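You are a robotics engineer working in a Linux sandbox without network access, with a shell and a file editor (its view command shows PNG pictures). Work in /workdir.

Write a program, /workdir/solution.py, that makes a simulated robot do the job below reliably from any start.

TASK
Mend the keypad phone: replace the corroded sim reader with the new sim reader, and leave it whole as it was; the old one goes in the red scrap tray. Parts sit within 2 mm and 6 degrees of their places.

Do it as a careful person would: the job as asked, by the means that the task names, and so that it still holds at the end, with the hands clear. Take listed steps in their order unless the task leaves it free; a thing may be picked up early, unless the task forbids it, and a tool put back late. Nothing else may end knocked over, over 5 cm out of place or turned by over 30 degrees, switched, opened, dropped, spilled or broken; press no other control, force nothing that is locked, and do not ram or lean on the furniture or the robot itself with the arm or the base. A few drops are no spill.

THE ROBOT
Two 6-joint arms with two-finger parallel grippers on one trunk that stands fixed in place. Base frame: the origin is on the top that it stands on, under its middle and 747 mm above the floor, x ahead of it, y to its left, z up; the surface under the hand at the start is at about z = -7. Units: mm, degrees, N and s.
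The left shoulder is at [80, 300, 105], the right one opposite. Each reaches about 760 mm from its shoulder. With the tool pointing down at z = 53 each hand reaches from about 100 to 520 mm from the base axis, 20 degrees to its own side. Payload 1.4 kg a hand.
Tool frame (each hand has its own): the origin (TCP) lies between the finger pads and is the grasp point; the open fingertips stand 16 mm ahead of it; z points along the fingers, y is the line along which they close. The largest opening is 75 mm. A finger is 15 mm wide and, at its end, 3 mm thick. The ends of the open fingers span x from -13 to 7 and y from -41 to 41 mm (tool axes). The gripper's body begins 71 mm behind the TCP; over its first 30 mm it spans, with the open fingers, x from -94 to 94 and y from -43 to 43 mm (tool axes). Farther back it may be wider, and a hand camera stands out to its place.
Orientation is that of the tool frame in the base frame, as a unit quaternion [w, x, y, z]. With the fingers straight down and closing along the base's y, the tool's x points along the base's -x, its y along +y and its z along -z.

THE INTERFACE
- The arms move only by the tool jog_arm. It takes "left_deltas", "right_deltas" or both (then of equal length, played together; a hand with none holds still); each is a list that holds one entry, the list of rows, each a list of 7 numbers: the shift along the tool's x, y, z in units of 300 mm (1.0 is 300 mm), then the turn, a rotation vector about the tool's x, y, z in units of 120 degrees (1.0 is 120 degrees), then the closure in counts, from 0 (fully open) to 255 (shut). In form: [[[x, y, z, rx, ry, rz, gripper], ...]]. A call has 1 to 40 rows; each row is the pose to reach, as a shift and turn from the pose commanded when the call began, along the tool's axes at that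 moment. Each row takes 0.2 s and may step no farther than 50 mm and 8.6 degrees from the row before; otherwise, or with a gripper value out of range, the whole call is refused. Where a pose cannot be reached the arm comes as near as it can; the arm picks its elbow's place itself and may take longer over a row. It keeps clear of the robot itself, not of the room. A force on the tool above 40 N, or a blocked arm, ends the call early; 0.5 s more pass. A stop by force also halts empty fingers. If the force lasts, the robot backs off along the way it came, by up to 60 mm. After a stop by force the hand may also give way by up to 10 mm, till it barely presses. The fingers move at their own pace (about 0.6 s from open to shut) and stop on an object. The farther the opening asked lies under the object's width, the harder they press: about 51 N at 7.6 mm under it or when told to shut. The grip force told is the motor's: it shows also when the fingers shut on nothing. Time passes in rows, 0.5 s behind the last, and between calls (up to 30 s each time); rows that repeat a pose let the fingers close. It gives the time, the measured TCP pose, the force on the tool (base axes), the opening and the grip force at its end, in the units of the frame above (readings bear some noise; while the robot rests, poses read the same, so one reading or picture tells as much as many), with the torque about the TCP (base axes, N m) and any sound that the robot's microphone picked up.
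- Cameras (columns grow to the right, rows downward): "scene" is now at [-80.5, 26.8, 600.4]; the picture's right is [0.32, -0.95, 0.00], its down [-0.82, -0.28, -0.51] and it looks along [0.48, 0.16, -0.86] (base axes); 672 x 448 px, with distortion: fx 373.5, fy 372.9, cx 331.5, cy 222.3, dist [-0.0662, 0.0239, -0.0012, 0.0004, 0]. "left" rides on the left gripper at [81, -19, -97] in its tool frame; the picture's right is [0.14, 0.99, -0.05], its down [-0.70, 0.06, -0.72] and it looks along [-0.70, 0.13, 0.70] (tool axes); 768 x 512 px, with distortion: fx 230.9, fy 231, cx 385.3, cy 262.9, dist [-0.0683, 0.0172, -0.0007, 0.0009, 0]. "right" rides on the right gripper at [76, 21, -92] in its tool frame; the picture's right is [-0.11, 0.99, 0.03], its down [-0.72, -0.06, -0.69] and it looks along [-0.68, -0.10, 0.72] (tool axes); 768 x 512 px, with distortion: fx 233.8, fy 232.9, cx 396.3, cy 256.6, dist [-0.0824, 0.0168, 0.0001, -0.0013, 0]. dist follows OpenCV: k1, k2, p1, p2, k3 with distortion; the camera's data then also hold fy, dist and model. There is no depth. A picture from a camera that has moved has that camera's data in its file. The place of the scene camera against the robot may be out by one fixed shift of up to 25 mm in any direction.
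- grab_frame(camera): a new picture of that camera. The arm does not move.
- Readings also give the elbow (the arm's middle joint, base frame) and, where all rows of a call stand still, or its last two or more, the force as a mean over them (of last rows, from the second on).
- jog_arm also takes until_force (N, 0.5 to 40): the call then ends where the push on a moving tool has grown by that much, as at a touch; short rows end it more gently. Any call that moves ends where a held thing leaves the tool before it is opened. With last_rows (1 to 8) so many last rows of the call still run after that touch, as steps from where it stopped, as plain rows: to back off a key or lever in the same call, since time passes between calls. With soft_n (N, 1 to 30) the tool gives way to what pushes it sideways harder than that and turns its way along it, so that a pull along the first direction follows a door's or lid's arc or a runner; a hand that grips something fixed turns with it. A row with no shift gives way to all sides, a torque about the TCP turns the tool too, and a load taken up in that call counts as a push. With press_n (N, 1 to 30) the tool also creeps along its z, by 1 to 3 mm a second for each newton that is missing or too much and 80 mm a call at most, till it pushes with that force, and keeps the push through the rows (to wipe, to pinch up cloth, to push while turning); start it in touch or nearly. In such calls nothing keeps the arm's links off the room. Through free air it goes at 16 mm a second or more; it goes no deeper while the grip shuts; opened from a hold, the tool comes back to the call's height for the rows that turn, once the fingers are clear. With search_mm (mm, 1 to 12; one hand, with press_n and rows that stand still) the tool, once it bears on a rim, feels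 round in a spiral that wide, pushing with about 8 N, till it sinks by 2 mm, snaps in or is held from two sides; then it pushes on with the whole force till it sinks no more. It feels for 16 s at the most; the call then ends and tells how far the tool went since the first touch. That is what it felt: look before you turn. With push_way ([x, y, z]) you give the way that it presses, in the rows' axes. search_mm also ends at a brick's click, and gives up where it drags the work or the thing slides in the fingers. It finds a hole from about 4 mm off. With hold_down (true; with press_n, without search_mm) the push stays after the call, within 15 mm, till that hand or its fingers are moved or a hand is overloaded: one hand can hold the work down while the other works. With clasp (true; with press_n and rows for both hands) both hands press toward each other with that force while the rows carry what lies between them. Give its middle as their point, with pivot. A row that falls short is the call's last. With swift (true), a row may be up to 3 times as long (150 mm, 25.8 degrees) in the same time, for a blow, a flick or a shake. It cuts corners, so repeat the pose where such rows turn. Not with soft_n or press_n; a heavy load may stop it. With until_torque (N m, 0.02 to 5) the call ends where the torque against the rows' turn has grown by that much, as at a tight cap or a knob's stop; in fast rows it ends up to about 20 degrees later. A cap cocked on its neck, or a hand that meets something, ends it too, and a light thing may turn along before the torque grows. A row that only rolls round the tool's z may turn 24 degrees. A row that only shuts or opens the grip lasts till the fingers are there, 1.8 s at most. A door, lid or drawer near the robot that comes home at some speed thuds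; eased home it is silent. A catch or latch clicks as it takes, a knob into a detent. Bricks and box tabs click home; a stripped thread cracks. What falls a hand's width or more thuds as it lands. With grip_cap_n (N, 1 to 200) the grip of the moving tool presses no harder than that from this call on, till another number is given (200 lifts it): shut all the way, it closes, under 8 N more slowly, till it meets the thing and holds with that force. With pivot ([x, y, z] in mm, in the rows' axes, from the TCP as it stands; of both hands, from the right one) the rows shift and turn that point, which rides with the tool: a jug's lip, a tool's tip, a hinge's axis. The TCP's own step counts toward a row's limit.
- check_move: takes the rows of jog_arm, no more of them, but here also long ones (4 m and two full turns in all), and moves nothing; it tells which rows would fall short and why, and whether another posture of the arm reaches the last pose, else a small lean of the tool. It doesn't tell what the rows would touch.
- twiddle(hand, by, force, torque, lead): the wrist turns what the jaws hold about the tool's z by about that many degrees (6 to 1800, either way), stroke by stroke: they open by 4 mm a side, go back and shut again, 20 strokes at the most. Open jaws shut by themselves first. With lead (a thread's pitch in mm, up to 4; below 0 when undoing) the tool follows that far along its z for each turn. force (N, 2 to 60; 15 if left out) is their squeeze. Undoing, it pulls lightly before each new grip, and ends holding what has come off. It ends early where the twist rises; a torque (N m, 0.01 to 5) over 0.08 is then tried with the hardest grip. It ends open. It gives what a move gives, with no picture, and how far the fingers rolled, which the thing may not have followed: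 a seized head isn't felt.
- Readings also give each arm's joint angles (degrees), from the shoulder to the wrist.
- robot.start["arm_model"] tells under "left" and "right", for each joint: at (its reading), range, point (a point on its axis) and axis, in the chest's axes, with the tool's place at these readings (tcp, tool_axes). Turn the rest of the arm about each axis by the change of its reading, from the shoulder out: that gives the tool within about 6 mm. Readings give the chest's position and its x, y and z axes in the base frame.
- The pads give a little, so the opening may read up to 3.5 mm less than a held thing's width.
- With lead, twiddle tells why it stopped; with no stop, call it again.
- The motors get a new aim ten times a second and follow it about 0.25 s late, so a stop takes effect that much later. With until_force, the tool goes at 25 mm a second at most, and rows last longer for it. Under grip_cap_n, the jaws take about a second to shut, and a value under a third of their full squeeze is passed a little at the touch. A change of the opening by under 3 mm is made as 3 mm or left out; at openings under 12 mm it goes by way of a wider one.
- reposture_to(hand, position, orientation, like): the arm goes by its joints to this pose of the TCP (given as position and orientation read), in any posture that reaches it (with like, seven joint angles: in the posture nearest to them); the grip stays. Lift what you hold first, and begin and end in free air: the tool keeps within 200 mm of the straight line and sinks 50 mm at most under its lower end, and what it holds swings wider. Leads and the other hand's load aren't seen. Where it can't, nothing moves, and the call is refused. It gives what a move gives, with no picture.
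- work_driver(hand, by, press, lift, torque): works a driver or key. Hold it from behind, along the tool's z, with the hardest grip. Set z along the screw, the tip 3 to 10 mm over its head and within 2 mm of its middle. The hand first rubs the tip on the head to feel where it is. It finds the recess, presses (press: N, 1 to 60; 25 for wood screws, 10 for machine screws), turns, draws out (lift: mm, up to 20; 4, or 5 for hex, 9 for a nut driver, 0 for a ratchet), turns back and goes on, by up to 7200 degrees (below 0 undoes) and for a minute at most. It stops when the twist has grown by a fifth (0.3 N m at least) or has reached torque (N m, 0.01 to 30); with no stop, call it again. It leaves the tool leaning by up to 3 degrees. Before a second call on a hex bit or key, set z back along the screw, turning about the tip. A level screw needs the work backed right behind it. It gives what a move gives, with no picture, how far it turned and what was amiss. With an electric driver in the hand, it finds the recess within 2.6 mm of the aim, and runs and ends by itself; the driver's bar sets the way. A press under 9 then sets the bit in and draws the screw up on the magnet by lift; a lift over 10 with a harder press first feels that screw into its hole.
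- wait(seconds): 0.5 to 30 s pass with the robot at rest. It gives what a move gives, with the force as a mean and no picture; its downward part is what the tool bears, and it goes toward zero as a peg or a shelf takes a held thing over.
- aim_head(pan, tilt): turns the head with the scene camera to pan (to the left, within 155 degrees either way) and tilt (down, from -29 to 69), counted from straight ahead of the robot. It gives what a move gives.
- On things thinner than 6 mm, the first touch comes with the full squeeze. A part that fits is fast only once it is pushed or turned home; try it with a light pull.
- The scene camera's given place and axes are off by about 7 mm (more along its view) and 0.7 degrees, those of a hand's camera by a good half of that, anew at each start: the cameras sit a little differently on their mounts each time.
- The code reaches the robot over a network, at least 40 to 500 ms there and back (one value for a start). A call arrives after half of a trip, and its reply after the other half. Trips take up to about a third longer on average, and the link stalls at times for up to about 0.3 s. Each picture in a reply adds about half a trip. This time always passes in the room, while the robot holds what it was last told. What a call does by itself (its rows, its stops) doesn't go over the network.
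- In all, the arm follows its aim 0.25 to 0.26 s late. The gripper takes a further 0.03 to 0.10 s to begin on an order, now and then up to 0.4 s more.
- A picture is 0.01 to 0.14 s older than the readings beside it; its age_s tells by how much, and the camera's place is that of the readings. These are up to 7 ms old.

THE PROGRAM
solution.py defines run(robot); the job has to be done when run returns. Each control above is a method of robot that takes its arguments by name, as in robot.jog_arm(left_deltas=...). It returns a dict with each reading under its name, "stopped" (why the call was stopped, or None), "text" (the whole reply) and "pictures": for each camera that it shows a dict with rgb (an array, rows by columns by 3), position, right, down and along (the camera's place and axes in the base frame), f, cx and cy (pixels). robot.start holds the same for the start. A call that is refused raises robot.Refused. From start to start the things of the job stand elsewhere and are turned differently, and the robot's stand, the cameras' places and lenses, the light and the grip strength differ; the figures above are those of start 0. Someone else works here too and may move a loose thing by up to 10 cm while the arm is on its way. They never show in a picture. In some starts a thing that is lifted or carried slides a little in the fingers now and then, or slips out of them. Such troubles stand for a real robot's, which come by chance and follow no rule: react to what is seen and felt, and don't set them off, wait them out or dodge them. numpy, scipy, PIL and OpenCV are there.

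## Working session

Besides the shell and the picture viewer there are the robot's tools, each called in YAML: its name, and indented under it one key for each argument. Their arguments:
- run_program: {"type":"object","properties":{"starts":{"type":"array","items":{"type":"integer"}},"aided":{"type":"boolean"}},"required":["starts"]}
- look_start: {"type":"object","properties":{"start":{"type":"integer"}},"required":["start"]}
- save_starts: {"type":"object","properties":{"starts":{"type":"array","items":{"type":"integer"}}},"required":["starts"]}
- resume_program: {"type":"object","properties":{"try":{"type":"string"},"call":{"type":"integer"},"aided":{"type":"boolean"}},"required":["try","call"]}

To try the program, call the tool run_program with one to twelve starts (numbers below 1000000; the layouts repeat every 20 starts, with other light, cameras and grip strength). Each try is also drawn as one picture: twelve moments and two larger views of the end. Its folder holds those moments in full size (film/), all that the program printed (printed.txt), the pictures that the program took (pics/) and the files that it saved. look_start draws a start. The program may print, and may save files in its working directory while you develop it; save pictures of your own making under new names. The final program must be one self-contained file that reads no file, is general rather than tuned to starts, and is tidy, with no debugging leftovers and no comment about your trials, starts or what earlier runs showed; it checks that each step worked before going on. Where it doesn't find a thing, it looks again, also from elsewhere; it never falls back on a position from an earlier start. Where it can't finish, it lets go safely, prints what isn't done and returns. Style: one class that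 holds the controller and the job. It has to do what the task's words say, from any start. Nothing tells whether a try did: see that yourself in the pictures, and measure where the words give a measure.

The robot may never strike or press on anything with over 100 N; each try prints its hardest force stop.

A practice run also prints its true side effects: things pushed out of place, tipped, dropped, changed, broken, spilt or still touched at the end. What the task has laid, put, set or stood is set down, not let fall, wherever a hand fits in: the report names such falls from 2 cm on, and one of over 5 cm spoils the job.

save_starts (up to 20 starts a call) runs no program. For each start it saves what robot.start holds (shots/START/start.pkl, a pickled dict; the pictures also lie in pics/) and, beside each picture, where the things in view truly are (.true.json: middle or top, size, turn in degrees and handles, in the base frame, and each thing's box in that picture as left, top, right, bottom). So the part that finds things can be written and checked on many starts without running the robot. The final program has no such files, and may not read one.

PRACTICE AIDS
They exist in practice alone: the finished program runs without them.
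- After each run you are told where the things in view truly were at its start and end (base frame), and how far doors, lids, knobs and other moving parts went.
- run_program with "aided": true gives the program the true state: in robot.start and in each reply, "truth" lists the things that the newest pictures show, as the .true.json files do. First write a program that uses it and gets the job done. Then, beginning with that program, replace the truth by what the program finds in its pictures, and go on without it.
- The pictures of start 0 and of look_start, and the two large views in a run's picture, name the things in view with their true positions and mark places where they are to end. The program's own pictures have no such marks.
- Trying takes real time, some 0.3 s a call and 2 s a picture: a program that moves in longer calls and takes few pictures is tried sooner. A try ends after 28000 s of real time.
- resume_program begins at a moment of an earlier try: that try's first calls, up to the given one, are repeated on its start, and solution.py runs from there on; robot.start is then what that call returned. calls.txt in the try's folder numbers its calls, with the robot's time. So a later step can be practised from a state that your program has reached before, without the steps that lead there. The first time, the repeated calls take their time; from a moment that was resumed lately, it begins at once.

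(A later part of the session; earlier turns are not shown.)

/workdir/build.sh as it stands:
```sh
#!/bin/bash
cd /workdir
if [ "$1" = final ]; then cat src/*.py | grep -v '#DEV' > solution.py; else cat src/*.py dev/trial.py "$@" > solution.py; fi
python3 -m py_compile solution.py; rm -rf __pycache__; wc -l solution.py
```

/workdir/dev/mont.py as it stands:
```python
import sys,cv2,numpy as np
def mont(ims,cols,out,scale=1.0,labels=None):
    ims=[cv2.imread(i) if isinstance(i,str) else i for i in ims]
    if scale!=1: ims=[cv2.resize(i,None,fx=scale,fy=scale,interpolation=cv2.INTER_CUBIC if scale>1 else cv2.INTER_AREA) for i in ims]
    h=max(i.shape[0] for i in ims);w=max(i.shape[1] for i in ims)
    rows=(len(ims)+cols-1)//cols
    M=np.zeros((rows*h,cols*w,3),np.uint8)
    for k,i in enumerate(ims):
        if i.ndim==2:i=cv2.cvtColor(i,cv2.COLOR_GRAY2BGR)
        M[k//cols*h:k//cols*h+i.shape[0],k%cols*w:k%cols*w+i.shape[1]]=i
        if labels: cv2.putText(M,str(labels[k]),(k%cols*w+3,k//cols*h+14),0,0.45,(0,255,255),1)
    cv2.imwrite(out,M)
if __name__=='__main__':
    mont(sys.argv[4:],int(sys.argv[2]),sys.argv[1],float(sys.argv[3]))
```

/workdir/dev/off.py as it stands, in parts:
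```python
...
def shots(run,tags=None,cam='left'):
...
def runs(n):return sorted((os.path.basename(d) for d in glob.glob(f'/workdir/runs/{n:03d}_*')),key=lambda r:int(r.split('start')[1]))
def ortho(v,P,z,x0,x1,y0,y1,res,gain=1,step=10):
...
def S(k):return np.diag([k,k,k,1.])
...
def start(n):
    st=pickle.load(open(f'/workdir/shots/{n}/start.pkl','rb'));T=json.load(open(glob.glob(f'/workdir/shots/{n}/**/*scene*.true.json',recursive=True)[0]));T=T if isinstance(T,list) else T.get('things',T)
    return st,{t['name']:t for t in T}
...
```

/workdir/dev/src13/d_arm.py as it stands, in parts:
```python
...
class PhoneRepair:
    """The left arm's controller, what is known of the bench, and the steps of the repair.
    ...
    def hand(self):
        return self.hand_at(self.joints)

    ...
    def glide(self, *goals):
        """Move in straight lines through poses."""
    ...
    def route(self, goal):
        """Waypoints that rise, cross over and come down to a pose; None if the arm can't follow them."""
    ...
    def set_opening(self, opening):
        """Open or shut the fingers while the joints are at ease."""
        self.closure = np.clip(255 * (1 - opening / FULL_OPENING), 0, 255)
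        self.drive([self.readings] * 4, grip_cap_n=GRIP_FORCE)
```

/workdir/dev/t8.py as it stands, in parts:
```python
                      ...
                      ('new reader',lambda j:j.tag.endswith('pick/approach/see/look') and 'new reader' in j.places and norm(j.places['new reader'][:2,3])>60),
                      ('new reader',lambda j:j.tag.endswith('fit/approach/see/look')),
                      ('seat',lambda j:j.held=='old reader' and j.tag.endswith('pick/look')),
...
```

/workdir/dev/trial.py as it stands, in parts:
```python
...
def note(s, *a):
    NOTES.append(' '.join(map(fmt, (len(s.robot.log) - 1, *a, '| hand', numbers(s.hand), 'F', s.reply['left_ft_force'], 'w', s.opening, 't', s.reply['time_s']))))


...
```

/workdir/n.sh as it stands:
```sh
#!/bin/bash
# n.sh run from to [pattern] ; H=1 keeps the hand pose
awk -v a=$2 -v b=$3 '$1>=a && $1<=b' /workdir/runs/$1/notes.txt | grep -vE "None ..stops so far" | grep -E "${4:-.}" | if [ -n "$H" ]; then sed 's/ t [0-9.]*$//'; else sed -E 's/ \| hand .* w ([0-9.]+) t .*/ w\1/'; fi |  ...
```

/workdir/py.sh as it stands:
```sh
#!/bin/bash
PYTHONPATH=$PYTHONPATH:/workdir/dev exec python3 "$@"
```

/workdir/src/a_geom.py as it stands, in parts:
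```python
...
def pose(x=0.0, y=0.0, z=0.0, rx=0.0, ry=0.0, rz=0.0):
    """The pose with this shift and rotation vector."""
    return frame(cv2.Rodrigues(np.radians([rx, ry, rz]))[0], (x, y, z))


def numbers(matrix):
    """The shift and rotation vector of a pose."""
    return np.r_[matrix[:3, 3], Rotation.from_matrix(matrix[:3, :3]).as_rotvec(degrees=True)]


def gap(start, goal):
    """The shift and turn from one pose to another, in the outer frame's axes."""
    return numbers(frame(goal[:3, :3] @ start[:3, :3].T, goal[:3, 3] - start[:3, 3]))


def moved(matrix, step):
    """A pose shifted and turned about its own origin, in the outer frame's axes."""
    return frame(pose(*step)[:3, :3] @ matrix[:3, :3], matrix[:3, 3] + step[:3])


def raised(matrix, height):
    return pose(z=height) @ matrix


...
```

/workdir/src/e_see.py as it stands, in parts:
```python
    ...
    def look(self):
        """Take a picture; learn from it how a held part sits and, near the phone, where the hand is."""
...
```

run_program:
  starts: [19,11,100,101,103,106,109,113,122,127,135,137]

```text
start 19: the program ran to its end; ended at 479 s after 307 calls; force stops 0; side effects: none; picture: runs/013_start19/film.png
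truly, at the start (base frame, mm): new sim reader middle [338.0, 165.0, 9.0], turned -81.0 degrees; teal back cover middle [266.0, 55.0, 24.0], turned -86.0 degrees; scrap top [293.0, -132.0, -5.0], turned -90.0 degrees; spares rest middle [331.0, 209.0, -1.0], turned -81.0 degrees; red scrap tray middle [293.0, -132.0, 4.0], turned -90.0 degrees; leaflet middle [557.0, 86.0, 135.0], turned -90.0 degrees
truly, at the end (base frame, mm): teal back cover middle [266.0, 55.0, 24.0], turned -86.0 degrees; corroded sim reader middle [290.0, -121.0, -3.0], turned -61.0 degrees; scrap top [293.0, -132.0, -5.0], turned -90.0 degrees; spares rest middle [331.0, 209.0, -1.0], turned -81.0 degrees; red scrap tray middle [293.0, -132.0, 4.0], turned -90.0 degrees; leaflet middle [557.0, 86.0, 135.0], turned -90.0 degrees
The phone is mended.

start 11: the simulator could not run this start; take another

start 100: the program ran to its end; ended at 368 s after 267 calls; force stops 0; side effects: none; picture: runs/013_start100/film.png
truly, at the start (base frame, mm): new sim reader middle [251.0, 226.0, 10.0], turned -65.0 degrees; teal back cover middle [303.0, 101.0, 26.0], turned -83.0 degrees; scrap top [335.0, -83.0, -3.0], turned -83.0 degrees; spares rest middle [231.0, 267.0, 0.0], turned -65.0 degrees; red scrap tray middle [335.0, -83.0, 5.0], turned -83.0 degrees; leaflet middle [589.0, 5.0, 136.0], turned -82.0 degrees
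truly, at the end (base frame, mm): teal back cover middle [303.0, 101.0, 26.0], turned -83.0 degrees; corroded sim reader middle [329.0, -75.0, -1.0], turned -61.0 degrees; scrap top [335.0, -83.0, -3.0], turned -83.0 degrees; spares rest middle [231.0, 267.0, 0.0], turned -65.0 degrees; red scrap tray middle [335.0, -83.0, 5.0], turned -83.0 degrees; leaflet middle [589.0, 5.0, 136.0], turned -82.0 degrees; power bank lid middle [418.0, -797.0, 10.0], turned -83.0 degrees; purple cell middle [288.0, -837.0, 29.0], turned -82.0 degrees; lid rest middle [418.0, -797.0, 0.0], turned -83.0 degrees; purple cell middle [237.0, -843.0, 29.0], turned -94.0 degrees
The phone is mended.

start 101: the program ran to its end; ended at 553 s after 308 calls; force stops 0; side effects: none; picture: runs/013_start101/film.png
truly, at the start (base frame, mm): new sim reader middle [253.0, 248.0, 11.0], turned -115.0 degrees; teal back cover middle [296.0, 79.0, 25.0], turned -101.0 degrees; scrap top [270.0, -122.0, -3.0], turned -100.0 degrees; spares rest middle [273.0, 292.0, 1.0], turned -115.0 degrees; red scrap tray middle [270.0, -122.0, 5.0], turned -100.0 degrees; leaflet middle [527.0, 70.0, 123.0], turned -99.0 degrees
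truly, at the end (base frame, mm): teal back cover middle [296.0, 79.0, 25.0], turned -101.0 degrees; corroded sim reader middle [267.0, -111.0, -1.0], turned -90.0 degrees; scrap top [270.0, -122.0, -3.0], turned -100.0 degrees; leaflet middle [527.0, 70.0, 123.0], turned -99.0 degrees; red scrap tray middle [270.0, -122.0, 5.0], turned -100.0 degrees; spares rest middle [273.0, 292.0, 1.0], turned -115.0 degrees; power bank lid middle [123.0, -810.0, 10.0], turned -101.0 degrees; lid rest middle [123.0, -810.0, 0.0], turned -101.0 degrees
The phone is mended.

start 103: the program ran to its end; ended at 431 s after 285 calls; force stops 0; side effects: none; picture: runs/013_start103/film.png
truly, at the start (base frame, mm): new sim reader middle [320.0, 186.0, 12.0], turned -81.0 degrees; teal back cover middle [242.0, 7.0, 26.0], turned -97.0 degrees; scrap top [230.0, -178.0, -2.0], turned -99.0 degrees; spares rest middle [313.0, 229.0, 2.0], turned -81.0 degrees; leaflet middle [505.0, -76.0, 134.0], turned -96.0 degrees; red scrap tray middle [230.0, -178.0, 7.0], turned -99.0 degrees
truly, at the end (base frame, mm): teal back cover middle [242.0, 7.0, 26.0], turned -97.0 degrees; corroded sim reader middle [228.0, -166.0, 0.0], turned -91.0 degrees; scrap top [230.0, -178.0, -2.0], turned -99.0 degrees; red scrap tray middle [230.0, -178.0, 7.0], turned -99.0 degrees; spares rest middle [313.0, 229.0, 2.0], turned -81.0 degrees; leaflet middle [505.0, -76.0, 134.0], turned -96.0 degrees
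The phone is mended.

start 106: the program ran to its end; ended at 419 s after 279 calls; force stops 0; side effects: none; picture: runs/013_start106/film.png
truly, at the start (base frame, mm): teal back cover middle [222.0, 214.0, 25.0], turned -88.0 degrees; scrap top [241.0, 23.0, -3.0], turned -81.0 degrees; leaflet middle [478.0, 215.0, 125.0], turned -90.0 degrees; red scrap tray middle [241.0, 23.0, 5.0], turned -81.0 degrees; spares rest middle [219.0, 439.0, 1.0], turned -100.0 degrees; power bank lid middle [260.0, -690.0, 11.0], turned -88.0 degrees; lid rest middle [260.0, -690.0, 1.0], turned -88.0 degrees
truly, at the end (base frame, mm): teal back cover middle [222.0, 214.0, 25.0], turned -88.0 degrees; corroded sim reader middle [233.0, 39.0, -1.0], turned -90.0 degrees; scrap top [241.0, 23.0, -3.0], turned -81.0 degrees; red scrap tray middle [241.0, 23.0, 5.0], turned -81.0 degrees; leaflet middle [478.0, 215.0, 125.0], turned -90.0 degrees; spares rest middle [219.0, 439.0, 1.0], turned -100.0 degrees; power bank lid middle [260.0, -690.0, 11.0], turned -88.0 degrees; lid rest middle [260.0, -690.0, 1.0], turned -88.0 degrees; purple cell middle [127.0, -715.0, 30.0], turned -88.0 degrees; purple cell middle [74.0, -716.0, 30.0], turned -88.0 degrees; purple cell middle [128.0, -763.0, 30.0], turned -89.0 degrees; purple cell middle [76.0, -765.0, 30.0], turned -87.0 degrees; cell stand middle [103.0, -788.0, 2.0], turned -88.0 degrees; purple cell middle [130.0, -812.0, 30.0], turned -88.0 degrees; silver sleeve middle [265.0, -840.0, 31.0], turned -88.0 degrees
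The phone is mended.

start 109: the program ran to its end; ended at 400 s after 274 calls; force stops 0; side effects: none; picture: runs/013_start109/film.png
truly, at the start (base frame, mm): new sim reader middle [169.0, 89.0, 14.0], turned -62.0 degrees; teal back cover middle [305.0, -40.0, 29.0], turned -77.0 degrees; scrap top [359.0, -227.0, 1.0], turned -72.0 degrees; red scrap tray middle [359.0, -227.0, 9.0], turned -72.0 degrees; leaflet middle [563.0, 68.0, 129.0], turned -79.0 degrees; spares rest middle [147.0, 130.0, 5.0], turned -62.0 degrees
truly, at the end (base frame, mm): teal back cover middle [305.0, -40.0, 29.0], turned -77.0 degrees; corroded sim reader middle [358.0, -221.0, 3.0], turned -43.0 degrees; scrap top [359.0, -227.0, 1.0], turned -72.0 degrees; red scrap tray middle [359.0, -227.0, 9.0], turned -72.0 degrees; spares rest middle [147.0, 130.0, 5.0], turned -62.0 degrees; leaflet middle [563.0, 68.0, 129.0], turned -79.0 degrees
The phone is mended.

start 113: the program ran to its end; ended at 473 s after 337 calls; force stops 0; side effects: none; picture: runs/013_start113/film.png
truly, at the start (base frame, mm): new sim reader middle [241.0, 395.0, 14.0], turned -48.0 degrees; teal back cover middle [175.0, 186.0, 31.0], turned -76.0 degrees; scrap top [226.0, 3.0, 0.0], turned -77.0 degrees; spares rest middle [211.0, 428.0, 4.0], turned -48.0 degrees; leaflet middle [439.0, 115.0, 122.0], turned -68.0 degrees; red scrap tray middle [226.0, 3.0, 8.0], turned -77.0 degrees; power bank lid middle [393.0, -692.0, 13.0], turned -76.0 degrees; lid rest middle [393.0, -692.0, 3.0], turned -76.0 degrees
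truly, at the end (base frame, mm): teal back cover middle [175.0, 186.0, 31.0], turned -76.0 degrees; corroded sim reader middle [222.0, 19.0, 2.0], turned -90.0 degrees; scrap top [226.0, 3.0, 0.0], turned -77.0 degrees; red scrap tray middle [226.0, 3.0, 8.0], turned -77.0 degrees; leaflet middle [439.0, 115.0, 122.0], turned -68.0 degrees; spares rest middle [211.0, 428.0, 4.0], turned -48.0 degrees; power bank lid middle [393.0, -692.0, 13.0], turned -76.0 degrees; lid rest middle [393.0, -692.0, 3.0], turned -76.0 degrees; purple cell middle [268.0, -745.0, 33.0], turned -68.0 degrees; purple cell middle [218.0, -758.0, 33.0], turned -80.0 degrees; purple cell middle [279.0, -791.0, 33.0], turned -57.0 degrees; purple cell middle [229.0, -803.0, 33.0], turned -72.0 degrees; cell stand middle [260.0, -821.0, 5.0], turned -76.0 degrees; purple cell middle [290.0, -837.0, 33.0], turned -60.0 degrees; purple cell middle [240.0, -850.0, 33.0], turned -75.0 degrees
The phone is mended.

start 122: the program ran to its end; ended at 441 s after 286 calls; force stops 0; side effects: none; picture: runs/013_start122/film.png
truly, at the start (base frame, mm): new sim reader middle [357.0, 164.0, 14.0], turned -109.0 degrees; teal back cover middle [333.0, 27.0, 31.0], turned -89.0 degrees; scrap top [347.0, -166.0, 2.0], turned -74.0 degrees; spares rest middle [371.0, 206.0, 5.0], turned -109.0 degrees; red scrap tray middle [347.0, -166.0, 10.0], turned -74.0 degrees; leaflet middle [599.0, 82.0, 123.0], turned -100.0 degrees
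truly, at the end (base frame, mm): teal back cover middle [333.0, 27.0, 31.0], turned -90.0 degrees; corroded sim reader middle [346.0, -155.0, 4.0], turned -60.0 degrees; scrap top [347.0, -166.0, 2.0], turned -74.0 degrees; red scrap tray middle [347.0, -166.0, 10.0], turned -74.0 degrees; spares rest middle [371.0, 206.0, 5.0], turned -109.0 degrees; leaflet middle [599.0, 82.0, 123.0], turned -100.0 degrees
The phone is mended.

start 127: the program ran to its end; ended at 412 s after 291 calls; force stops 0; side effects: none; picture: runs/013_start127/film.png
truly, at the start (base frame, mm): new sim reader middle [200.0, 187.0, 10.0], turned -114.0 degrees; teal back cover middle [321.0, 34.0, 26.0], turned -90.0 degrees; scrap top [333.0, -148.0, -4.0], turned -97.0 degrees; red scrap tray middle [333.0, -148.0, 4.0], turned -97.0 degrees; spares rest middle [218.0, 228.0, 0.0], turned -114.0 degrees; leaflet middle [562.0, -101.0, 117.0], turned -81.0 degrees
truly, at the end (base frame, mm): teal back cover middle [321.0, 34.0, 26.0], turned -90.0 degrees; corroded sim reader middle [329.0, -135.0, -2.0], turned -60.0 degrees; scrap top [333.0, -148.0, -4.0], turned -97.0 degrees; red scrap tray middle [333.0, -148.0, 4.0], turned -97.0 degrees; spares rest middle [218.0, 228.0, 0.0], turned -114.0 degrees; leaflet middle [562.0, -101.0, 117.0], turned -81.0 degrees
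The phone is mended.

start 135: the program ran to its end; ended at 465 s after 292 calls; force stops 0; side effects: none; picture: runs/013_start135/film.png
truly, at the start (base frame, mm): new sim reader middle [151.0, 96.0, 13.0], turned -96.0 degrees; teal back cover middle [300.0, -31.0, 30.0], turned -76.0 degrees; scrap top [350.0, -245.0, 0.0], turned -87.0 degrees; red scrap tray middle [350.0, -245.0, 8.0], turned -87.0 degrees; spares rest middle [157.0, 141.0, 3.0], turned -96.0 degrees; leaflet middle [596.0, -44.0, 132.0], turned -82.0 degrees
truly, at the end (base frame, mm): teal back cover middle [300.0, -31.0, 30.0], turned -75.0 degrees; corroded sim reader middle [347.0, -230.0, 2.0], turned -61.0 degrees; scrap top [350.0, -245.0, 0.0], turned -87.0 degrees; red scrap tray middle [350.0, -245.0, 8.0], turned -87.0 degrees; spares rest middle [157.0, 141.0, 3.0], turned -96.0 degrees; leaflet middle [596.0, -44.0, 132.0], turned -82.0 degrees
The phone is mended.

start 137: the program ran to its end; ended at 487 s after 272 calls; force stops 0; side effects: none; picture: runs/013_start137/film.png
truly, at the start (base frame, mm): new sim reader middle [284.0, 261.0, 11.0], turned -85.0 degrees; teal back cover middle [211.0, 100.0, 26.0], turned -97.0 degrees; scrap top [204.0, -85.0, -2.0], turned -107.0 degrees; spares rest middle [280.0, 304.0, 2.0], turned -85.0 degrees; leaflet middle [468.0, 140.0, 134.0], turned -95.0 degrees; red scrap tray middle [204.0, -85.0, 6.0], turned -107.0 degrees
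truly, at the end (base frame, mm): teal back cover middle [211.0, 100.0, 26.0], turned -97.0 degrees; corroded sim reader middle [201.0, -71.0, -1.0], turned -90.0 degrees; scrap top [204.0, -85.0, -2.0], turned -107.0 degrees; red scrap tray middle [204.0, -85.0, 6.0], turned -107.0 degrees; spares rest middle [280.0, 304.0, 2.0], turned -85.0 degrees; leaflet middle [468.0, 140.0, 134.0], turned -95.0 degrees; lid rest middle [105.0, -799.0, 2.0], turned -97.0 degrees
The phone is mended.
```

```bash
cd /workdir; cat > dev/sum.sh <<'E'
#!/bin/bash
for r in /workdir/runs/$1_*; do [ -f $r/notes.txt ] || continue; echo -n "$(basename $r) "; awk '$2=="grip"{g++} $2=="sunk"{s++} $2=="recognise"{c++} $2=="fitted"{f=f" "($3=="new"?$6:$5)} $2=="cal"{k=k" "$3} END{print "grips",g,"sunk",s,"recog",c,"fitted",f,"cal",k}' $r/notes.txt; grep -h TROUBLE $r/notes.txt | cut -c1-130; grep -h "^[0-9]* ! " $r/notes.txt | grep -vE "pull None..'heard: pop|press None..'heard: snap" | cut -c1-170; done
E
chmod +x dev/sum.sh; dev/sum.sh 013; cat > dev/chk.py <<'E'
from off import *
cols=[]
for r in runs(int(sys.argv[1])):
    if not os.path.exists(f'runs/{r}/log.pkl'):continue
    js=shots(r,'fit/approach/see');col=[]
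    for j in (js[0],js[-2],js[-1]):
        v=j.look();im=ortho(v,S(j.scale)@pose(rz=-90),(31,36.6,38.6)[len(col)],-32,32,-62,62,2.4,1.3,step=0);col.append(im)
    cv2.putText(col[0],r[4:],(3,14),0,.5,(0,255,255));cols.append(np.vstack(col))
cv2.imwrite('v/a.png',np.hstack(cols))
E
./py.sh dev/chk.py 13; ls runs/013_start19/pics | head -8; head -12 runs/013_start19/calls.txt
```

```text
013_start100 grips 6 sunk 3 recog 1 fitted  0.28 0.42 0.26 cal  0.89 0.78 0.81 0.88 0.92 0.90
013_start101 grips 6 sunk 5 recog 1 fitted  0.79 0.77 0.52 cal  0.88 0.82 0.83 0.84 0.93 0.88
013_start103 grips 6 sunk 3 recog 1 fitted  0.54 0.58 0.23 cal  0.86 0.80 0.81 0.85 0.94 0.91
013_start106 grips 6 sunk 3 recog 1 fitted  0.42 0.58 0.45 cal  0.81 0.79 0.82 0.88 0.93 0.88
013_start109 grips 6 sunk 3 recog 1 fitted  0.26 0.51 2.07 cal  0.87 0.85 0.82 0.85 0.84
013_start113 grips 6 sunk 3 recog 1 fitted  0.81 2.84 1.04 cal  0.86 0.79 0.81 0.81 0.89 0.93
127 ! shift/find/view_from_above/travel/route None ["left hand would fall short: row 2 (row 2: the arm would meet the robot's body; short by 85.0 mm and 3.0 degrees; no c
128 ! shift/find/view_from_above/travel/route None ["left hand would fall short: row 2 (row 2: the arm would meet the robot's body; short by 114.0 mm and 7.0 degrees; no 
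129 ! shift/find/view_from_above/travel/route None ["left hand would fall short: row 2 (row 2: the arm would meet the robot's body; short by 147.0 mm and 11.0 degrees; no
130 ! shift/find/view_from_above/travel/route None ["left hand would fall short: row 2 (row 2: the arm would meet the robot's body; short by 97.0 mm and 12.0 degrees; no 
131 ! shift/find/view_from_above/travel/route None ["left hand would fall short: row 2 (row 2: the arm would meet the robot's body; short by 140.0 mm and 16.0 degrees; no
132 ! shift/find/view_from_above/travel/route None ["left hand would fall short: row 2 (row 2: the arm would meet the robot's body; short by 88.0 mm and 18.0 degrees; no 
133 ! shift/find/view_from_above/travel/route None ["left hand would fall short: row 2 (row 2: the arm would meet the robot's body; short by 82.0 mm and 2.0 degrees; no c
134 ! shift/find/view_from_above/travel/route None ["left hand would fall short: row 2 (row 2: the arm would meet the robot's body; short by 95.0 mm and 8.0 degrees; no c
135 ! shift/find/view_from_above/travel/route None ["left hand would fall short: row 2 (row 2: the arm would meet the robot's body; short by 78.0 mm and 2.0 degrees; no c
136 ! shift/find/view_from_above/travel/route None ["left hand would fall short: row 2 (row 2: the arm would meet the robot's body; short by 101.0 mm and 8.0 degrees; no 
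137 ! shift/find/view_from_above/travel/route None ["left hand would fall short: row 2 (row 2: the arm would meet the robot's body; short by 79.0 mm and 3.0 degrees; no c
138 ! shift/find/view_from_above/travel/route None ["left hand would fall short: row 2 (row 2: the arm would meet the robot's body; short by 103.0 mm and 9.0 degrees; no 
139 ! shift/find/view_from_above/travel/route None ["left hand would fall short: row 2 (row 2: the arm would meet the robot's body; short by 106.0 mm and 10.0 degrees; no
140 ! shift/find/view_from_above/travel/route None ["left hand would fall short: row 2 (row 2: the arm would meet the robot's body; short by 113.0 mm and 16.0 degrees; no
141 ! shift/find/view_from_above/travel/route None ["left hand would fall short: row 2 (row 2: the arm would meet the robot's body; short by 109.0 mm and 12.0 degrees; no
142 ! shift/find/view_from_above/travel/route None ["left hand would fall short: row 2 (row 2: the arm would meet the robot's body; short by 116.0 mm and 18.0 degrees; no
143 ! shift/find/view_from_above/travel/route None ["left hand would fall short: row 2 (row 2: the arm would meet the robot's body; short by 111.0 mm and 14.0 degrees; no
144 ! shift/find/view_from_above/travel/route None ["left hand would fall short: row 2 (row 2: the arm would meet the robot's body; short by 118.0 mm and 20.0 degrees; no
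145 ! shift/find/view_from_above/travel/route None ["left hand would fall short: row 2 (row 2: the arm would meet the robot's body; short by 91.0 mm and 4.0 degrees; no c
146 ! shift/find/view_from_above/travel/route None ["left hand would fall short: row 2 (row 2: the arm would meet the robot's body; short by 84.0 mm and 12.0 degrees; no 
147 ! shift/find/view_from_above/travel/route None ["left hand would fall short: row 2 (row 2: the arm would meet the robot's body; short by 27.0 mm and 1.0 degrees; no c
148 ! shift/find/view_from_above/travel/route None ["left hand would fall short: row 2 (row 2: the arm would meet the robot's body; short by 62.0 mm and 4.0 degrees; no c
149 ! shift/find/view_from_above/travel/route None ["left hand would fall short: row 2 (row 2: the arm would meet the robot's body; short by 88.0 mm and 6.0 degrees; anot
150 ! shift/find/view_from_above/travel/route None ["left hand would fall short: row 2 (row 2: the arm would meet the robot's body; short by 113.0 mm and 10.0 degrees; no
013_start122 grips 6 sunk 3 recog 2 fitted  0.67 1.19 0.33 cal  0.87 0.78 0.79 0.83 0.87
013_start127 grips 6 sunk 3 recog 2 fitted  0.85 0.27 0.22 cal  0.89 0.82 0.80 0.89 0.92 0.87
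013_start135 grips 7 sunk 3 recog 2 fitted  0.53 0.50 0.78 cal  0.88 0.79 0.80 0.82 0.85
013_start137 grips 6 sunk 3 recog 1 fitted  0.43 0.60 0.36 cal  0.92 0.77 0.81 0.81 0.83 0.90
49 ! shift/park/travel/route None ["left hand would fall short: row 4 (row 4: the arm would meet the robot's body; short by 16.0 mm and 0.0 degrees; no clear posture reac
013_start19 grips 6 sunk 3 recog 4 fitted  0.86 0.85 0.37 cal  0.91 0.80 0.81 0.88 0.92 0.92
64 ! shift/pick/set_opening None ['heard: pop']
000_left.json
000_left.png
000_right.json
000_right.png
000_scene.json
000_scene.png
010_scene.json
010_scene.png
1 1.7 s jog_arm
2 4.8 s jog_arm
3 6.9 s jog_arm
4 9.1 s jog_arm
5 11.2 s jog_arm
6 13.3 s jog_arm
7 14.6 s aim_head
8 14.8 s grab_frame
9 16.4 s check_move
10 21.0 s jog_arm
11 21.2 s grab_frame
12 22.7 s check_move
```

View /workdir/v/a.png

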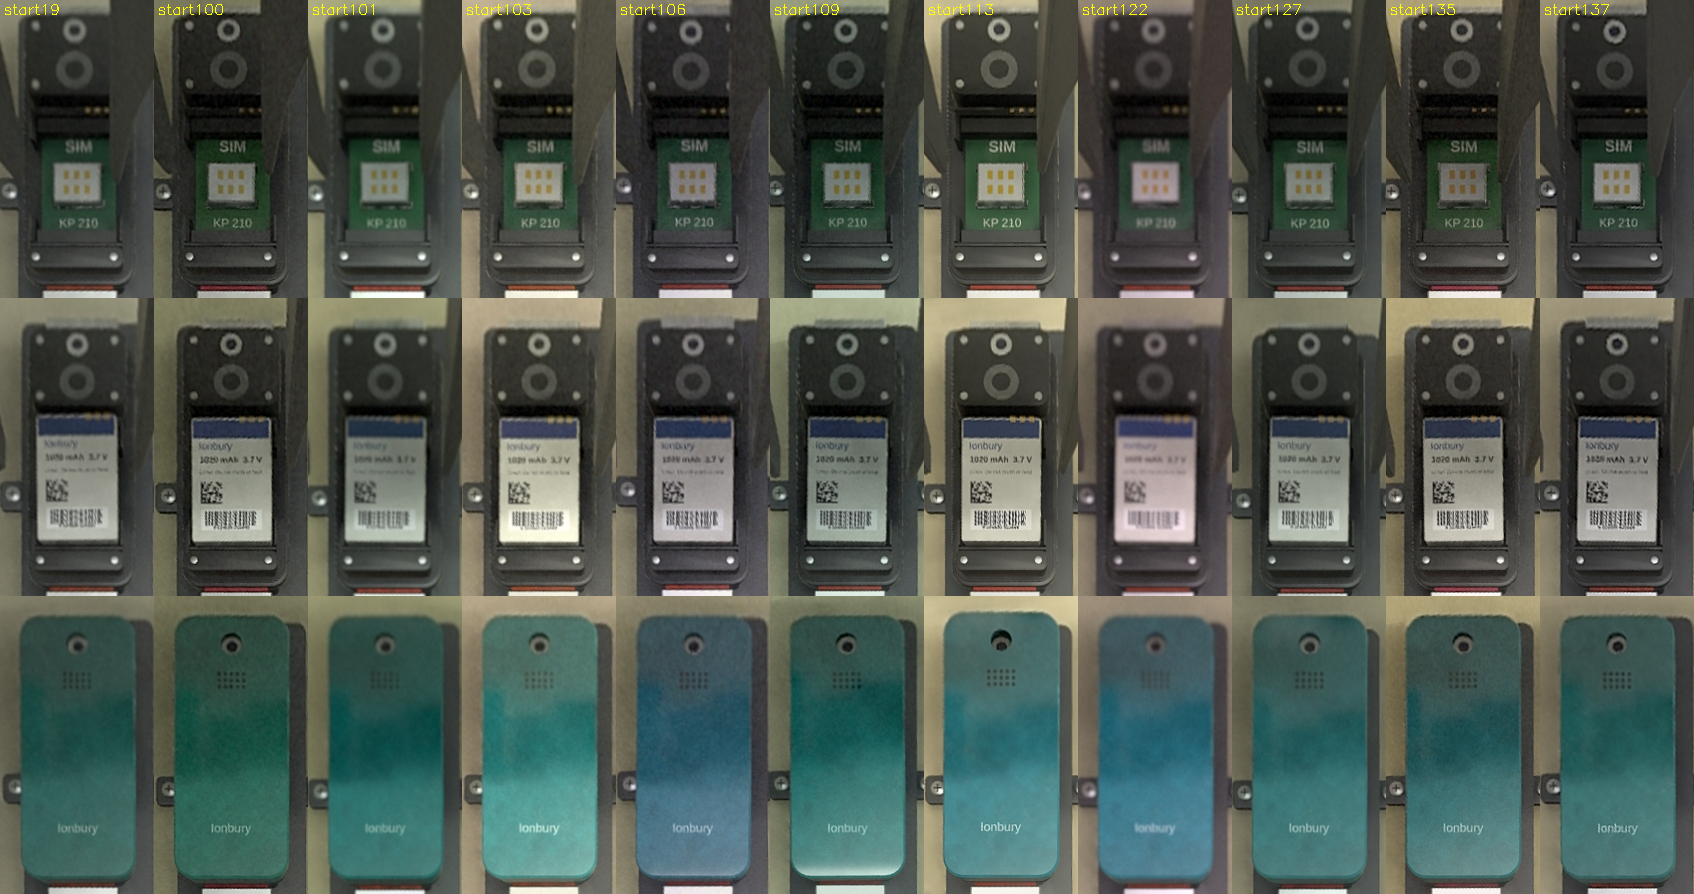

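```bash
cd /workdir && for r in 19 122 127 135; do echo == $r; ./n.sh 013_start$r 0 999 "recognise| see |parked| grip " | cut -c1-170; done; echo; H=1 ./n.sh 013_start113 120 290 "recognise| see |parked| grip |entry|sunk|pressed|fitted" | cut -c1-200
```

```text
== 19
30 see cover 0.81 0.81 0.99 [-0.19 -0.13 38.49 0.30 -0.12 -0.10] [-0.19 -0.13 0.21 0.30 -0.12 -0.10] w64.00
35 grip cover 48.11 7 w47.80
50 parked [-118.41 -96.77 12.45 1.15 0.18 -0.08] w47.80
53 see cover 0.88 0.88 0.99 [-118.23 -96.99 11.96 0.25 -0.02 0.01] [0.19 -0.22 -0.49 0.25 -0.02 0.09] w61.90
57 see battery 0.84 0.84 0.02 [-13.28 0.12 36.09 0.10 -0.47 0.07] [-0.08 0.12 -0.30 0.10 -0.47 0.07] w48.60
64 grip battery 32.36 4 w32.00
76 parked [-150.54 52.48 5.44 2.20 0.24 -0.22] w32.00
79 see battery 0.87 0.87 0.01 [-150.92 52.76 4.92 0.69 0.65 -0.28] [-0.38 0.28 -0.52 0.69 0.64 -0.06] w46.00
83 see old reader 1.00 1.00 0.67 [-13.51 -0.05 30.88 0.03 -0.12 0.08] [-0.11 -0.05 0.00 0.03 -0.12 0.08] w34.80
93 grip old reader 18.86 2.60 w18.20
112 see old reader 1.00 1.00 0.66 [13.64 -178.31 5.91 -0.37 -1.39 25.41] [1.71 -1.36 -1.23 -0.06 -1.42 0.15] w33.30
116 recognise new reader [0.51 0.48 0.34 0.31 0.30 0.29 0.25 0.25 0.00] [-131.35 69.16 16.05 -4.56 -1.08 -89.90] w74.90
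120 recognise new reader [0.71 0.71 0.37 0.36 0.34 0.34 0.34 0.00 0.00] [73.61 108.75 23.13 2.02 -1.15 6.85] w74.90
124 recognise new reader [0.80 0.80 0.42 0.42 0.40 0.39 0.00 0.00 0.00] [77.12 106.98 21.49 0.30 2.68 5.76] w74.90
128 see new reader 0.97 0.97 0.00 [79.42 105.88 18.21 -0.11 1.33 5.38] [2.30 -1.10 -3.28 -0.35 -1.37 -0.37] w35.10
143 grip new reader 18.86 2.45 w18.20
164 see new reader 0.99 0.99 0.00 [-14.17 0.04 31.58 -0.03 0.27 0.06] [-0.33 -0.27 -0.02 -0.03 0.27 0.31] w33.30
175 see battery 0.04 -0.02 0.00 [-150.43 53.76 2.37 0.68 1.55 -3.14] [0.48 1.00 -2.55 -0.03 0.92 -2.85] w47.80
179 recognise battery [0.99 0.70 0.31 0.00 0.00 0.00 0.00 0.00 0.00] [-150.73 -13.81 0.70 -1.18 0.42 14.98] w74.90
183 see battery 0.89 0.89 0.05 [-154.42 -11.14 4.94 0.57 1.10 15.59] [-3.69 2.67 4.23 1.65 0.90 0.60] w48.10
195 grip battery 32.36 4 w31.70
231 see battery 0.88 0.88 0.01 [-13.01 0.04 37.00 0.10 -0.65 0.67] [0.26 -0.31 -0.13 0.10 -0.65 1.21] w46.80
245 see cover 0.88 0.88 0.99 [-117.13 -97.79 12.28 -0.05 0.06 0.18] [1.10 -0.81 0.32 -0.30 0.08 0.18] w64.00
258 grip cover 48.15 7 w47.80
306 see cover 0.77 0.77 0.99 [-0.13 -0.10 38.24 0.23 -0.21 0.25] [-1.15 0.02 0.07 0.23 -0.21 -0.27] w64.70
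== 122
27 see cover 0.69 0.69 0.99 [0.04 -0.12 38.53 -0.23 -0.65 -0.05] [0.04 -0.12 -0.25 -0.23 -0.65 -0.05] w65.00
32 grip cover 48.73 7 w48.50
48 parked [-132.15 103.96 12.39 2.16 1.92 -0.02] w48.50
51 see cover 0.84 0.84 1.00 [-132.41 104.53 10.00 0.70 -1.06 0.12] [-0.26 0.56 -2.38 0.70 -1.06 0.10] w62.60
55 see battery 0.66 0.66 0.06 [-13.59 -0.03 36.84 0.04 -0.17 0.00] [-0.19 -0.03 -0.08 0.04 -0.17 0.00] w48.00
60 grip battery 32.84 4 w32.40
75 parked [-158.50 -45.90 5.82 1.33 0.46 -0.13] w32.40
78 see battery 0.87 0.87 0.00 [-159.51 -45.78 5.73 0.62 1.01 -0.02] [-1.00 0.11 -0.09 0.62 1.00 0.10] w46.60
82 see old reader 1.00 1.00 0.64 [-13.70 -0.00 31.32 -0.18 -0.25 -0.03] [-0.10 -0.00 -0.00 -0.18 -0.25 -0.03] w35.50
103 grip old reader 19.14 2.60 w18.70
121 see old reader 1.00 1.00 0.61 [9.25 -183.41 9.87 0.11 -1.40 29.20] [0.65 -1.91 -1.55 0.45 -1.32 -0.17] w33.60
125 recognise new reader [0.37 0.36 0.34 0.30 0.29 0.29 0.25 0.24 0.00] [-5.00 209.21 49.33 1.28 6.31 -19.29] w74.40
129 recognise new reader [0.83 0.83 0.83 0.46 0.41 0.37 0.34 0.29 0.28] [21.25 141.06 25.19 -0.76 0.95 -19.55] w74.40
133 see new reader 1.00 1.00 0.00 [26.64 137.67 17.92 0.81 0.05 -19.71] [5.39 -3.39 -7.27 1.38 -1.14 -0.17] w35.50
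146 grip new reader 19.14 2.45 w18.70
168 see new reader 1.00 1.00 0.00 [-13.95 -0.09 31.55 0.07 0.52 -0.13] [0.08 -0.19 0.02 0.07 0.52 0.14] w33.60
180 see battery 0.87 0.87 0.00 [-156.85 -44.76 5.96 0.25 1.10 0.07] [2.66 1.02 0.23 -0.37 0.10 0.09] w48.50
191 grip battery 32.84 4 w32.40
234 see battery 0.61 0.61 0.04 [-13.24 0.09 35.91 0.16 0.20 -0.71] [-0.31 -0.17 -0.03 0.16 0.20 -0.44] w49.70
238 see cover 0.85 0.85 1.00 [-130.52 104.36 10.47 0.27 -0.59 0.53] [1.89 -0.16 0.47 -0.43 0.47 0.41] w64.60
249 grip cover 48.85 7 w48.50
285 see cover 0.78 0.78 0.99 [-0.12 0.02 38.92 0.03 -0.23 -0.35] [-0.03 0.06 -0.17 0.03 -0.23 -0.01] w65.50
== 127
30 see cover 0.78 0.78 0.99 [-0.08 -0.05 38.84 0.02 -0.13 -0.09] [-0.08 -0.05 0.08 0.02 -0.13 -0.09] w65.00
38 grip cover 48.70 7 w48.30
54 parked [-180.45 53.53 11.72 1.86 0.50 0.04] w48.30
57 see cover 0.93 0.93 0.99 [-181.98 53.33 10.57 0.27 -0.74 -0.23] [-1.53 -0.20 -1.15 0.27 -0.74 -0.28] w62.30
61 see battery 0.84 0.84 0.02 [-13.38 0.04 36.55 -0.01 -0.29 0.14] [-0.04 0.04 -0.22 -0.01 -0.29 0.14] w48.30
72 grip battery 32.70 4 w32.30
87 parked [-2.57 120.51 4.26 0.54 1.46 -0.09] w32.30
90 see battery 0.89 0.89 0.03 [-2.68 120.41 4.08 0.61 0.70 -0.09] [-0.11 -0.10 -0.18 0.61 0.70 -0.01] w46.30
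94 see old reader 0.94 0.94 0.64 [-13.58 0.03 31.16 0.08 -0.19 0.07] [-0.04 0.03 -0.04 0.08 -0.19 0.07] w36.20
104 grip old reader 19.06 2.60 w18.50
122 see old reader 1.00 1.00 0.67 [7.80 -171.07 7.08 -0.12 -1.20 29.68] [0.36 -0.66 -0.69 0.19 -1.17 -0.75] w33.50
126 recognise new reader [0.38 0.31 0.30 0.30 0.00 0.00 0.00 0.00 0.00] [-28.70 125.61 37.63 -9.86 4.29 -93.53] w74.80
130 recognise new reader [1.00 1.00 1.00 0.46 0.42 0.32 0.32 0.00 0.00] [-119.98 153.84 19.43 0.70 0.94 -23.78] w74.80
134 see new reader 1.00 1.00 0.00 [-120.45 154.14 18.80 1.74 0.21 -23.58] [-0.47 0.29 -0.64 0.86 -0.93 0.19] w34.60
145 grip new reader 19.06 2.45 w18.50
170 see new reader 0.96 0.96 0.00 [-13.77 0.25 31.24 -0.17 0.19 -0.07] [-0.01 0.12 -0.21 -0.17 0.19 0.12] w33.50
183 see battery 0.91 0.91 0.06 [-3.12 117.87 4.30 0.52 0.77 -0.51] [-0.44 -2.54 0.21 -0.10 0.08 -0.42] w48.70
195 grip battery 32.70 4 w32.30
228 see battery 0.82 0.82 0.01 [-13.44 0.02 36.68 0.04 -0.22 -0.62] [0.18 -0.13 -0.23 0.04 -0.22 -0.34] w49.20
232 see cover 0.93 0.93 0.99 [-180.77 51.62 10.74 0.23 -0.73 -0.03] [1.21 -1.71 0.17 -0.03 0.01 0.21] w64.20
244 grip cover 48.65 7 w48.30
290 see cover 0.83 0.83 0.99 [-0.00 -0.04 38.74 0.03 -0.29 -0.21] [0.02 0.02 0.04 0.03 -0.29 0.05] w65.30
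== 135
27 see cover 0.83 0.83 0.99 [-0.32 0.19 40.76 -0.04 0.24 -0.07] [-0.32 0.19 0.44 -0.04 0.24 -0.07] w67.00
34 grip cover 50.66 7 w49.60
49 parked [37.50 123.31 11.91 1.51 1.43 0.29] w49.60
52 see cover 0.91 0.91 0.99 [37.41 123.33 11.13 0.37 -0.10 0.31] [-0.08 0.02 -0.78 0.37 -0.10 0.00] w63.50
56 see battery 0.80 0.80 0.04 [-13.75 0.03 37.51 0.16 -0.33 0.10] [-0.05 0.03 -0.24 0.16 -0.33 0.10] w49.60
63 grip battery 33.58 4 w33.20
77 parked [-149.17 64.91 4.73 1.84 0.43 0.17] w33.20
80 see battery 0.89 0.89 0.02 [-150.07 64.32 5.17 0.59 1.29 0.09] [-0.90 -0.59 0.44 0.58 1.29 -0.09] w47.40
84 see old reader 0.80 0.80 0.58 [-13.97 0.09 32.03 0.13 -0.06 0.16] [-0.06 0.09 -0.01 0.13 -0.06 0.16] w37.20
95 grip old reader 19.57 2.60 w18.90
109 grip old reader 19.57 2.60 w18.90
125 see old reader 0.94 0.94 0.60 [-1.90 -205.88 9.39 0.15 -0.05 14.72] [0.87 -3.43 -0.41 0.16 -0.03 -1.56] w34.10
129 recognise new reader [0.23 0.07 0.00 0.00 0.00 0.00 0.00 0.00 0.00] [-57.03 218.29 6.53 0.18 -1.09 69.31] w75.00
133 recognise new reader [0.96 0.96 0.96 0.48 0.47 0.46 0.44 0.42 0.27] [-111.33 160.69 21.70 -3.55 1.59 -20.92] w75.00
137 see new reader 0.99 0.99 0.00 [-110.90 161.08 19.43 -0.60 0.64 -20.82] [0.42 0.38 -2.27 2.71 -1.45 0.10] w35.00
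149 grip new reader 19.57 2.45 w18.90
192 see new reader 0.89 0.89 0.00 [-13.96 0.30 31.83 0.10 0.16 -0.03] [0.01 -0.05 -0.12 0.10 0.16 -0.62] w34.10
204 see battery 0.87 0.87 0.03 [-148.86 63.41 5.42 0.37 1.15 -0.03] [1.21 -0.91 0.25 -0.21 -0.14 -0.12] w49.90
216 grip battery 33.58 4 w33.20
244 see battery 0.83 0.83 0.02 [-13.67 0.05 37.45 0.06 -0.23 0.78] [0.11 0.08 -0.21 0.06 -0.23 0.16] w50.20
248 see cover 0.93 0.93 0.99 [38.79 121.71 11.67 0.41 -0.11 0.29] [1.38 -1.62 0.55 0.04 -0.02 -0.02] w66.00
259 grip cover 49.96 7 w49.60
291 see cover 0.80 0.80 0.99 [-0.26 0.15 40.33 -0.06 0.26 0.03] [-0.16 0.15 0.46 -0.06 0.26 -0.01] w66.70

126 see old reader 0.99 0.99 0.65 [4.37 -172.96 6.56 -0.17 0.50 -13.14] [-1.30 0.77 -0.27 -0.11 0.51 0.06] | hand [3.08 -170.38 67.13 3.30 1.28 -13.42] F [-0.7, 1.2, -1.3] w 34.20
154 recognise new reader [0.97 0.97 0.41 0.29 0.25 0.23 0.21 0.03 0.00] [111.01 190.52 22.96 0.44 0.37 28.72] | hand [20.95 133.59 62.66 1.09 -4.10 35.03] F [-0.4, -1.9, 0.6] w 74.70
158 see new reader 1.00 1.00 0.00 [113.19 193.78 19.36 1.17 0.28 28.88] [2.18 3.26 -3.60 0.73 0.10 0.15] | hand [110.51 190.15 36.66 -0.03 0.11 28.98] F [0.2, -0.1, -0.4] w 36.00
173 grip new reader 19.77 2.45 | hand [112.41 193.16 17.83 0.10 0.30 28.75] F [0.5, -0.5, 0.6] w 19.20
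191 entry new reader [1.23 -1.30 4.85 0.50 -0.88 0.53] | hand [-14.43 -1.25 35.35 0.51 -0.30 0.68] F [-0.3, 0.3, 0.0] w 19.20
196 sunk new reader [-0.37 0.54 0.47 1.96 0.37 0.62] | hand [-16.05 0.66 30.97 2.03 1.00 0.65] F [-3.1, 2.2, 3.7] w 19.20
199 pressed new reader False [-0.43 0.54 0.53 1.95 0.33 0.64] | hand [-16.09 0.66 30.99 2.04 1.02 0.66] F [-0.1, 0.9, 1.8] w 19.20
205 see new reader 0.93 0.93 0.00 [-14.57 0.28 32.71 0.05 0.23 -0.18] [-0.10 -0.26 -0.18 0.05 0.23 -0.82] | hand [-14.23 1.48 46.35 0.46 0.02 0.72] F [1.1, -1.4, 0.2] w 34.20
215 fitted new reader False 0.81 [-0.59 0.27 0.45 0.05 0.23 -0.18] | hand [-13.04 -2.03 38.43 -1.87 -1.61 0.02] F [-0.5, 0.3, -0.2] w 5.10
219 see battery 0.87 0.87 0.00 [-91.06 -95.61 5.18 0.14 1.59 -0.08] [0.49 0.18 0.10 0.00 0.13 0.04] | hand [-90.33 -94.06 17.25 0.46 -0.03 -0.09] F [-0.1, 1.0, -0.2] w 49.80
232 grip battery 33.92 4 | hand [-90.35 -95.46 1.18 0.17 -0.13 0.10] F [0.4, -0.1, 0.4] w 33.30
250 entry battery [0.78 -1.10 6.50 0.62 -0.67 0.30] | hand [-12.24 -1.05 41.19 0.37 -1.91 -0.11] F [-1.5, -0.1, 0.6] w 33.30
255 sunk battery [-0.38 0.29 1.25 2.35 0.09 0.29] | hand [-13.71 0.39 35.96 2.13 -0.46 -0.15] F [-2.9, 2.7, 3.5] w 33.30
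260 pressed battery True [-1.74 -0.07 0.80 0.99 -1.75 0.19] | hand [-13.59 0.11 34.98 2.28 -0.32 -0.15] F [-0.4, -0.2, 3.7] w 33.30
266 see battery 0.87 0.87 0.00 [-15.83 -0.16 39.19 -0.33 -2.46 -0.40] [-0.25 -0.09 0.25 -0.33 -2.46 -0.57] | hand [-14.96 0.75 51.45 0.17 -0.25 0.22] F [-0.4, 0.6, 0.4] w 48.30
266 fitted battery True 2.84 [-1.99 -0.16 1.06 -0.33 -2.46 -0.40] | hand [-14.96 0.75 51.45 0.17 -0.25 0.22] F [-0.4, 0.6, 0.4] w 48.30
270 see cover 0.78 0.78 0.99 [-145.18 -246.40 12.65 -0.63 0.62 0.35] [3.34 0.10 -0.75 -0.02 0.30 0.28] | hand [-148.27 -243.49 25.51 0.47 0.02 -0.07] F [-0.2, 1.3, -0.8] w 66.30
282 grip cover 50.46 7 | hand [-146.28 -245.80 7.53 0.27 0.23 0.32] F [0.4, -2.6, 0.7] w 50.10
```

```bash
cd /workdir && cat > dev/drop.py <<'E'


_travel = PhoneRepair.travel
DROPS = 2


def travel(s, goals):
    if not hasattr(s, 'plan'):
        rng = np.random.default_rng(int(np.asarray(s.robot.start['pictures']['left']['rgb']).sum()) + SEED)
        s.plan = {int(k): float(rng.choice([0, rng.uniform(0.05, 0.95), rng.uniform(0.05, 0.95), 1])) for k in rng.choice(6, DROPS, replace=False)}
        s.stage = 0
    if s.held and s.stage in s.plan and s.in_step:
        f = s.plan.pop(s.stage)
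        for goal in goals:
            way = s.route(goal)
            if way:
                top = raised(goal, max(s.hand[2, 3] - goal[2, 3], 0))
                if f == 1: s.glide(*way)
                elif f > 0: s.glide(moved(s.hand, gap(s.hand, top) * f))
                s.note('DROP', s.held, f, numbers(s.hand))
                s.set_opening(s.opening + 8); s.set_opening(0); s.in_step = False
                raise RuntimeError('test drop')
    return _travel(s, goals)


_shift = PhoneRepair.shift


def shift(s, *a):
    _shift(s, *a); s.stage += 1


PhoneRepair.travel = travel; PhoneRepair.shift = shift
SEED = 0
E
./build.sh dev dev/drop.py 2>&1 | tail -3; sed -i 's/else cat src\/\*.py dev\/trial.py "\$@"/else cat src\/*.py dev\/trial.py "$@"/' build.sh; ./build.sh dev/drop.py
```

```text
cat: dev: Is a directory
1378 solution.py
1378 solution.py
```

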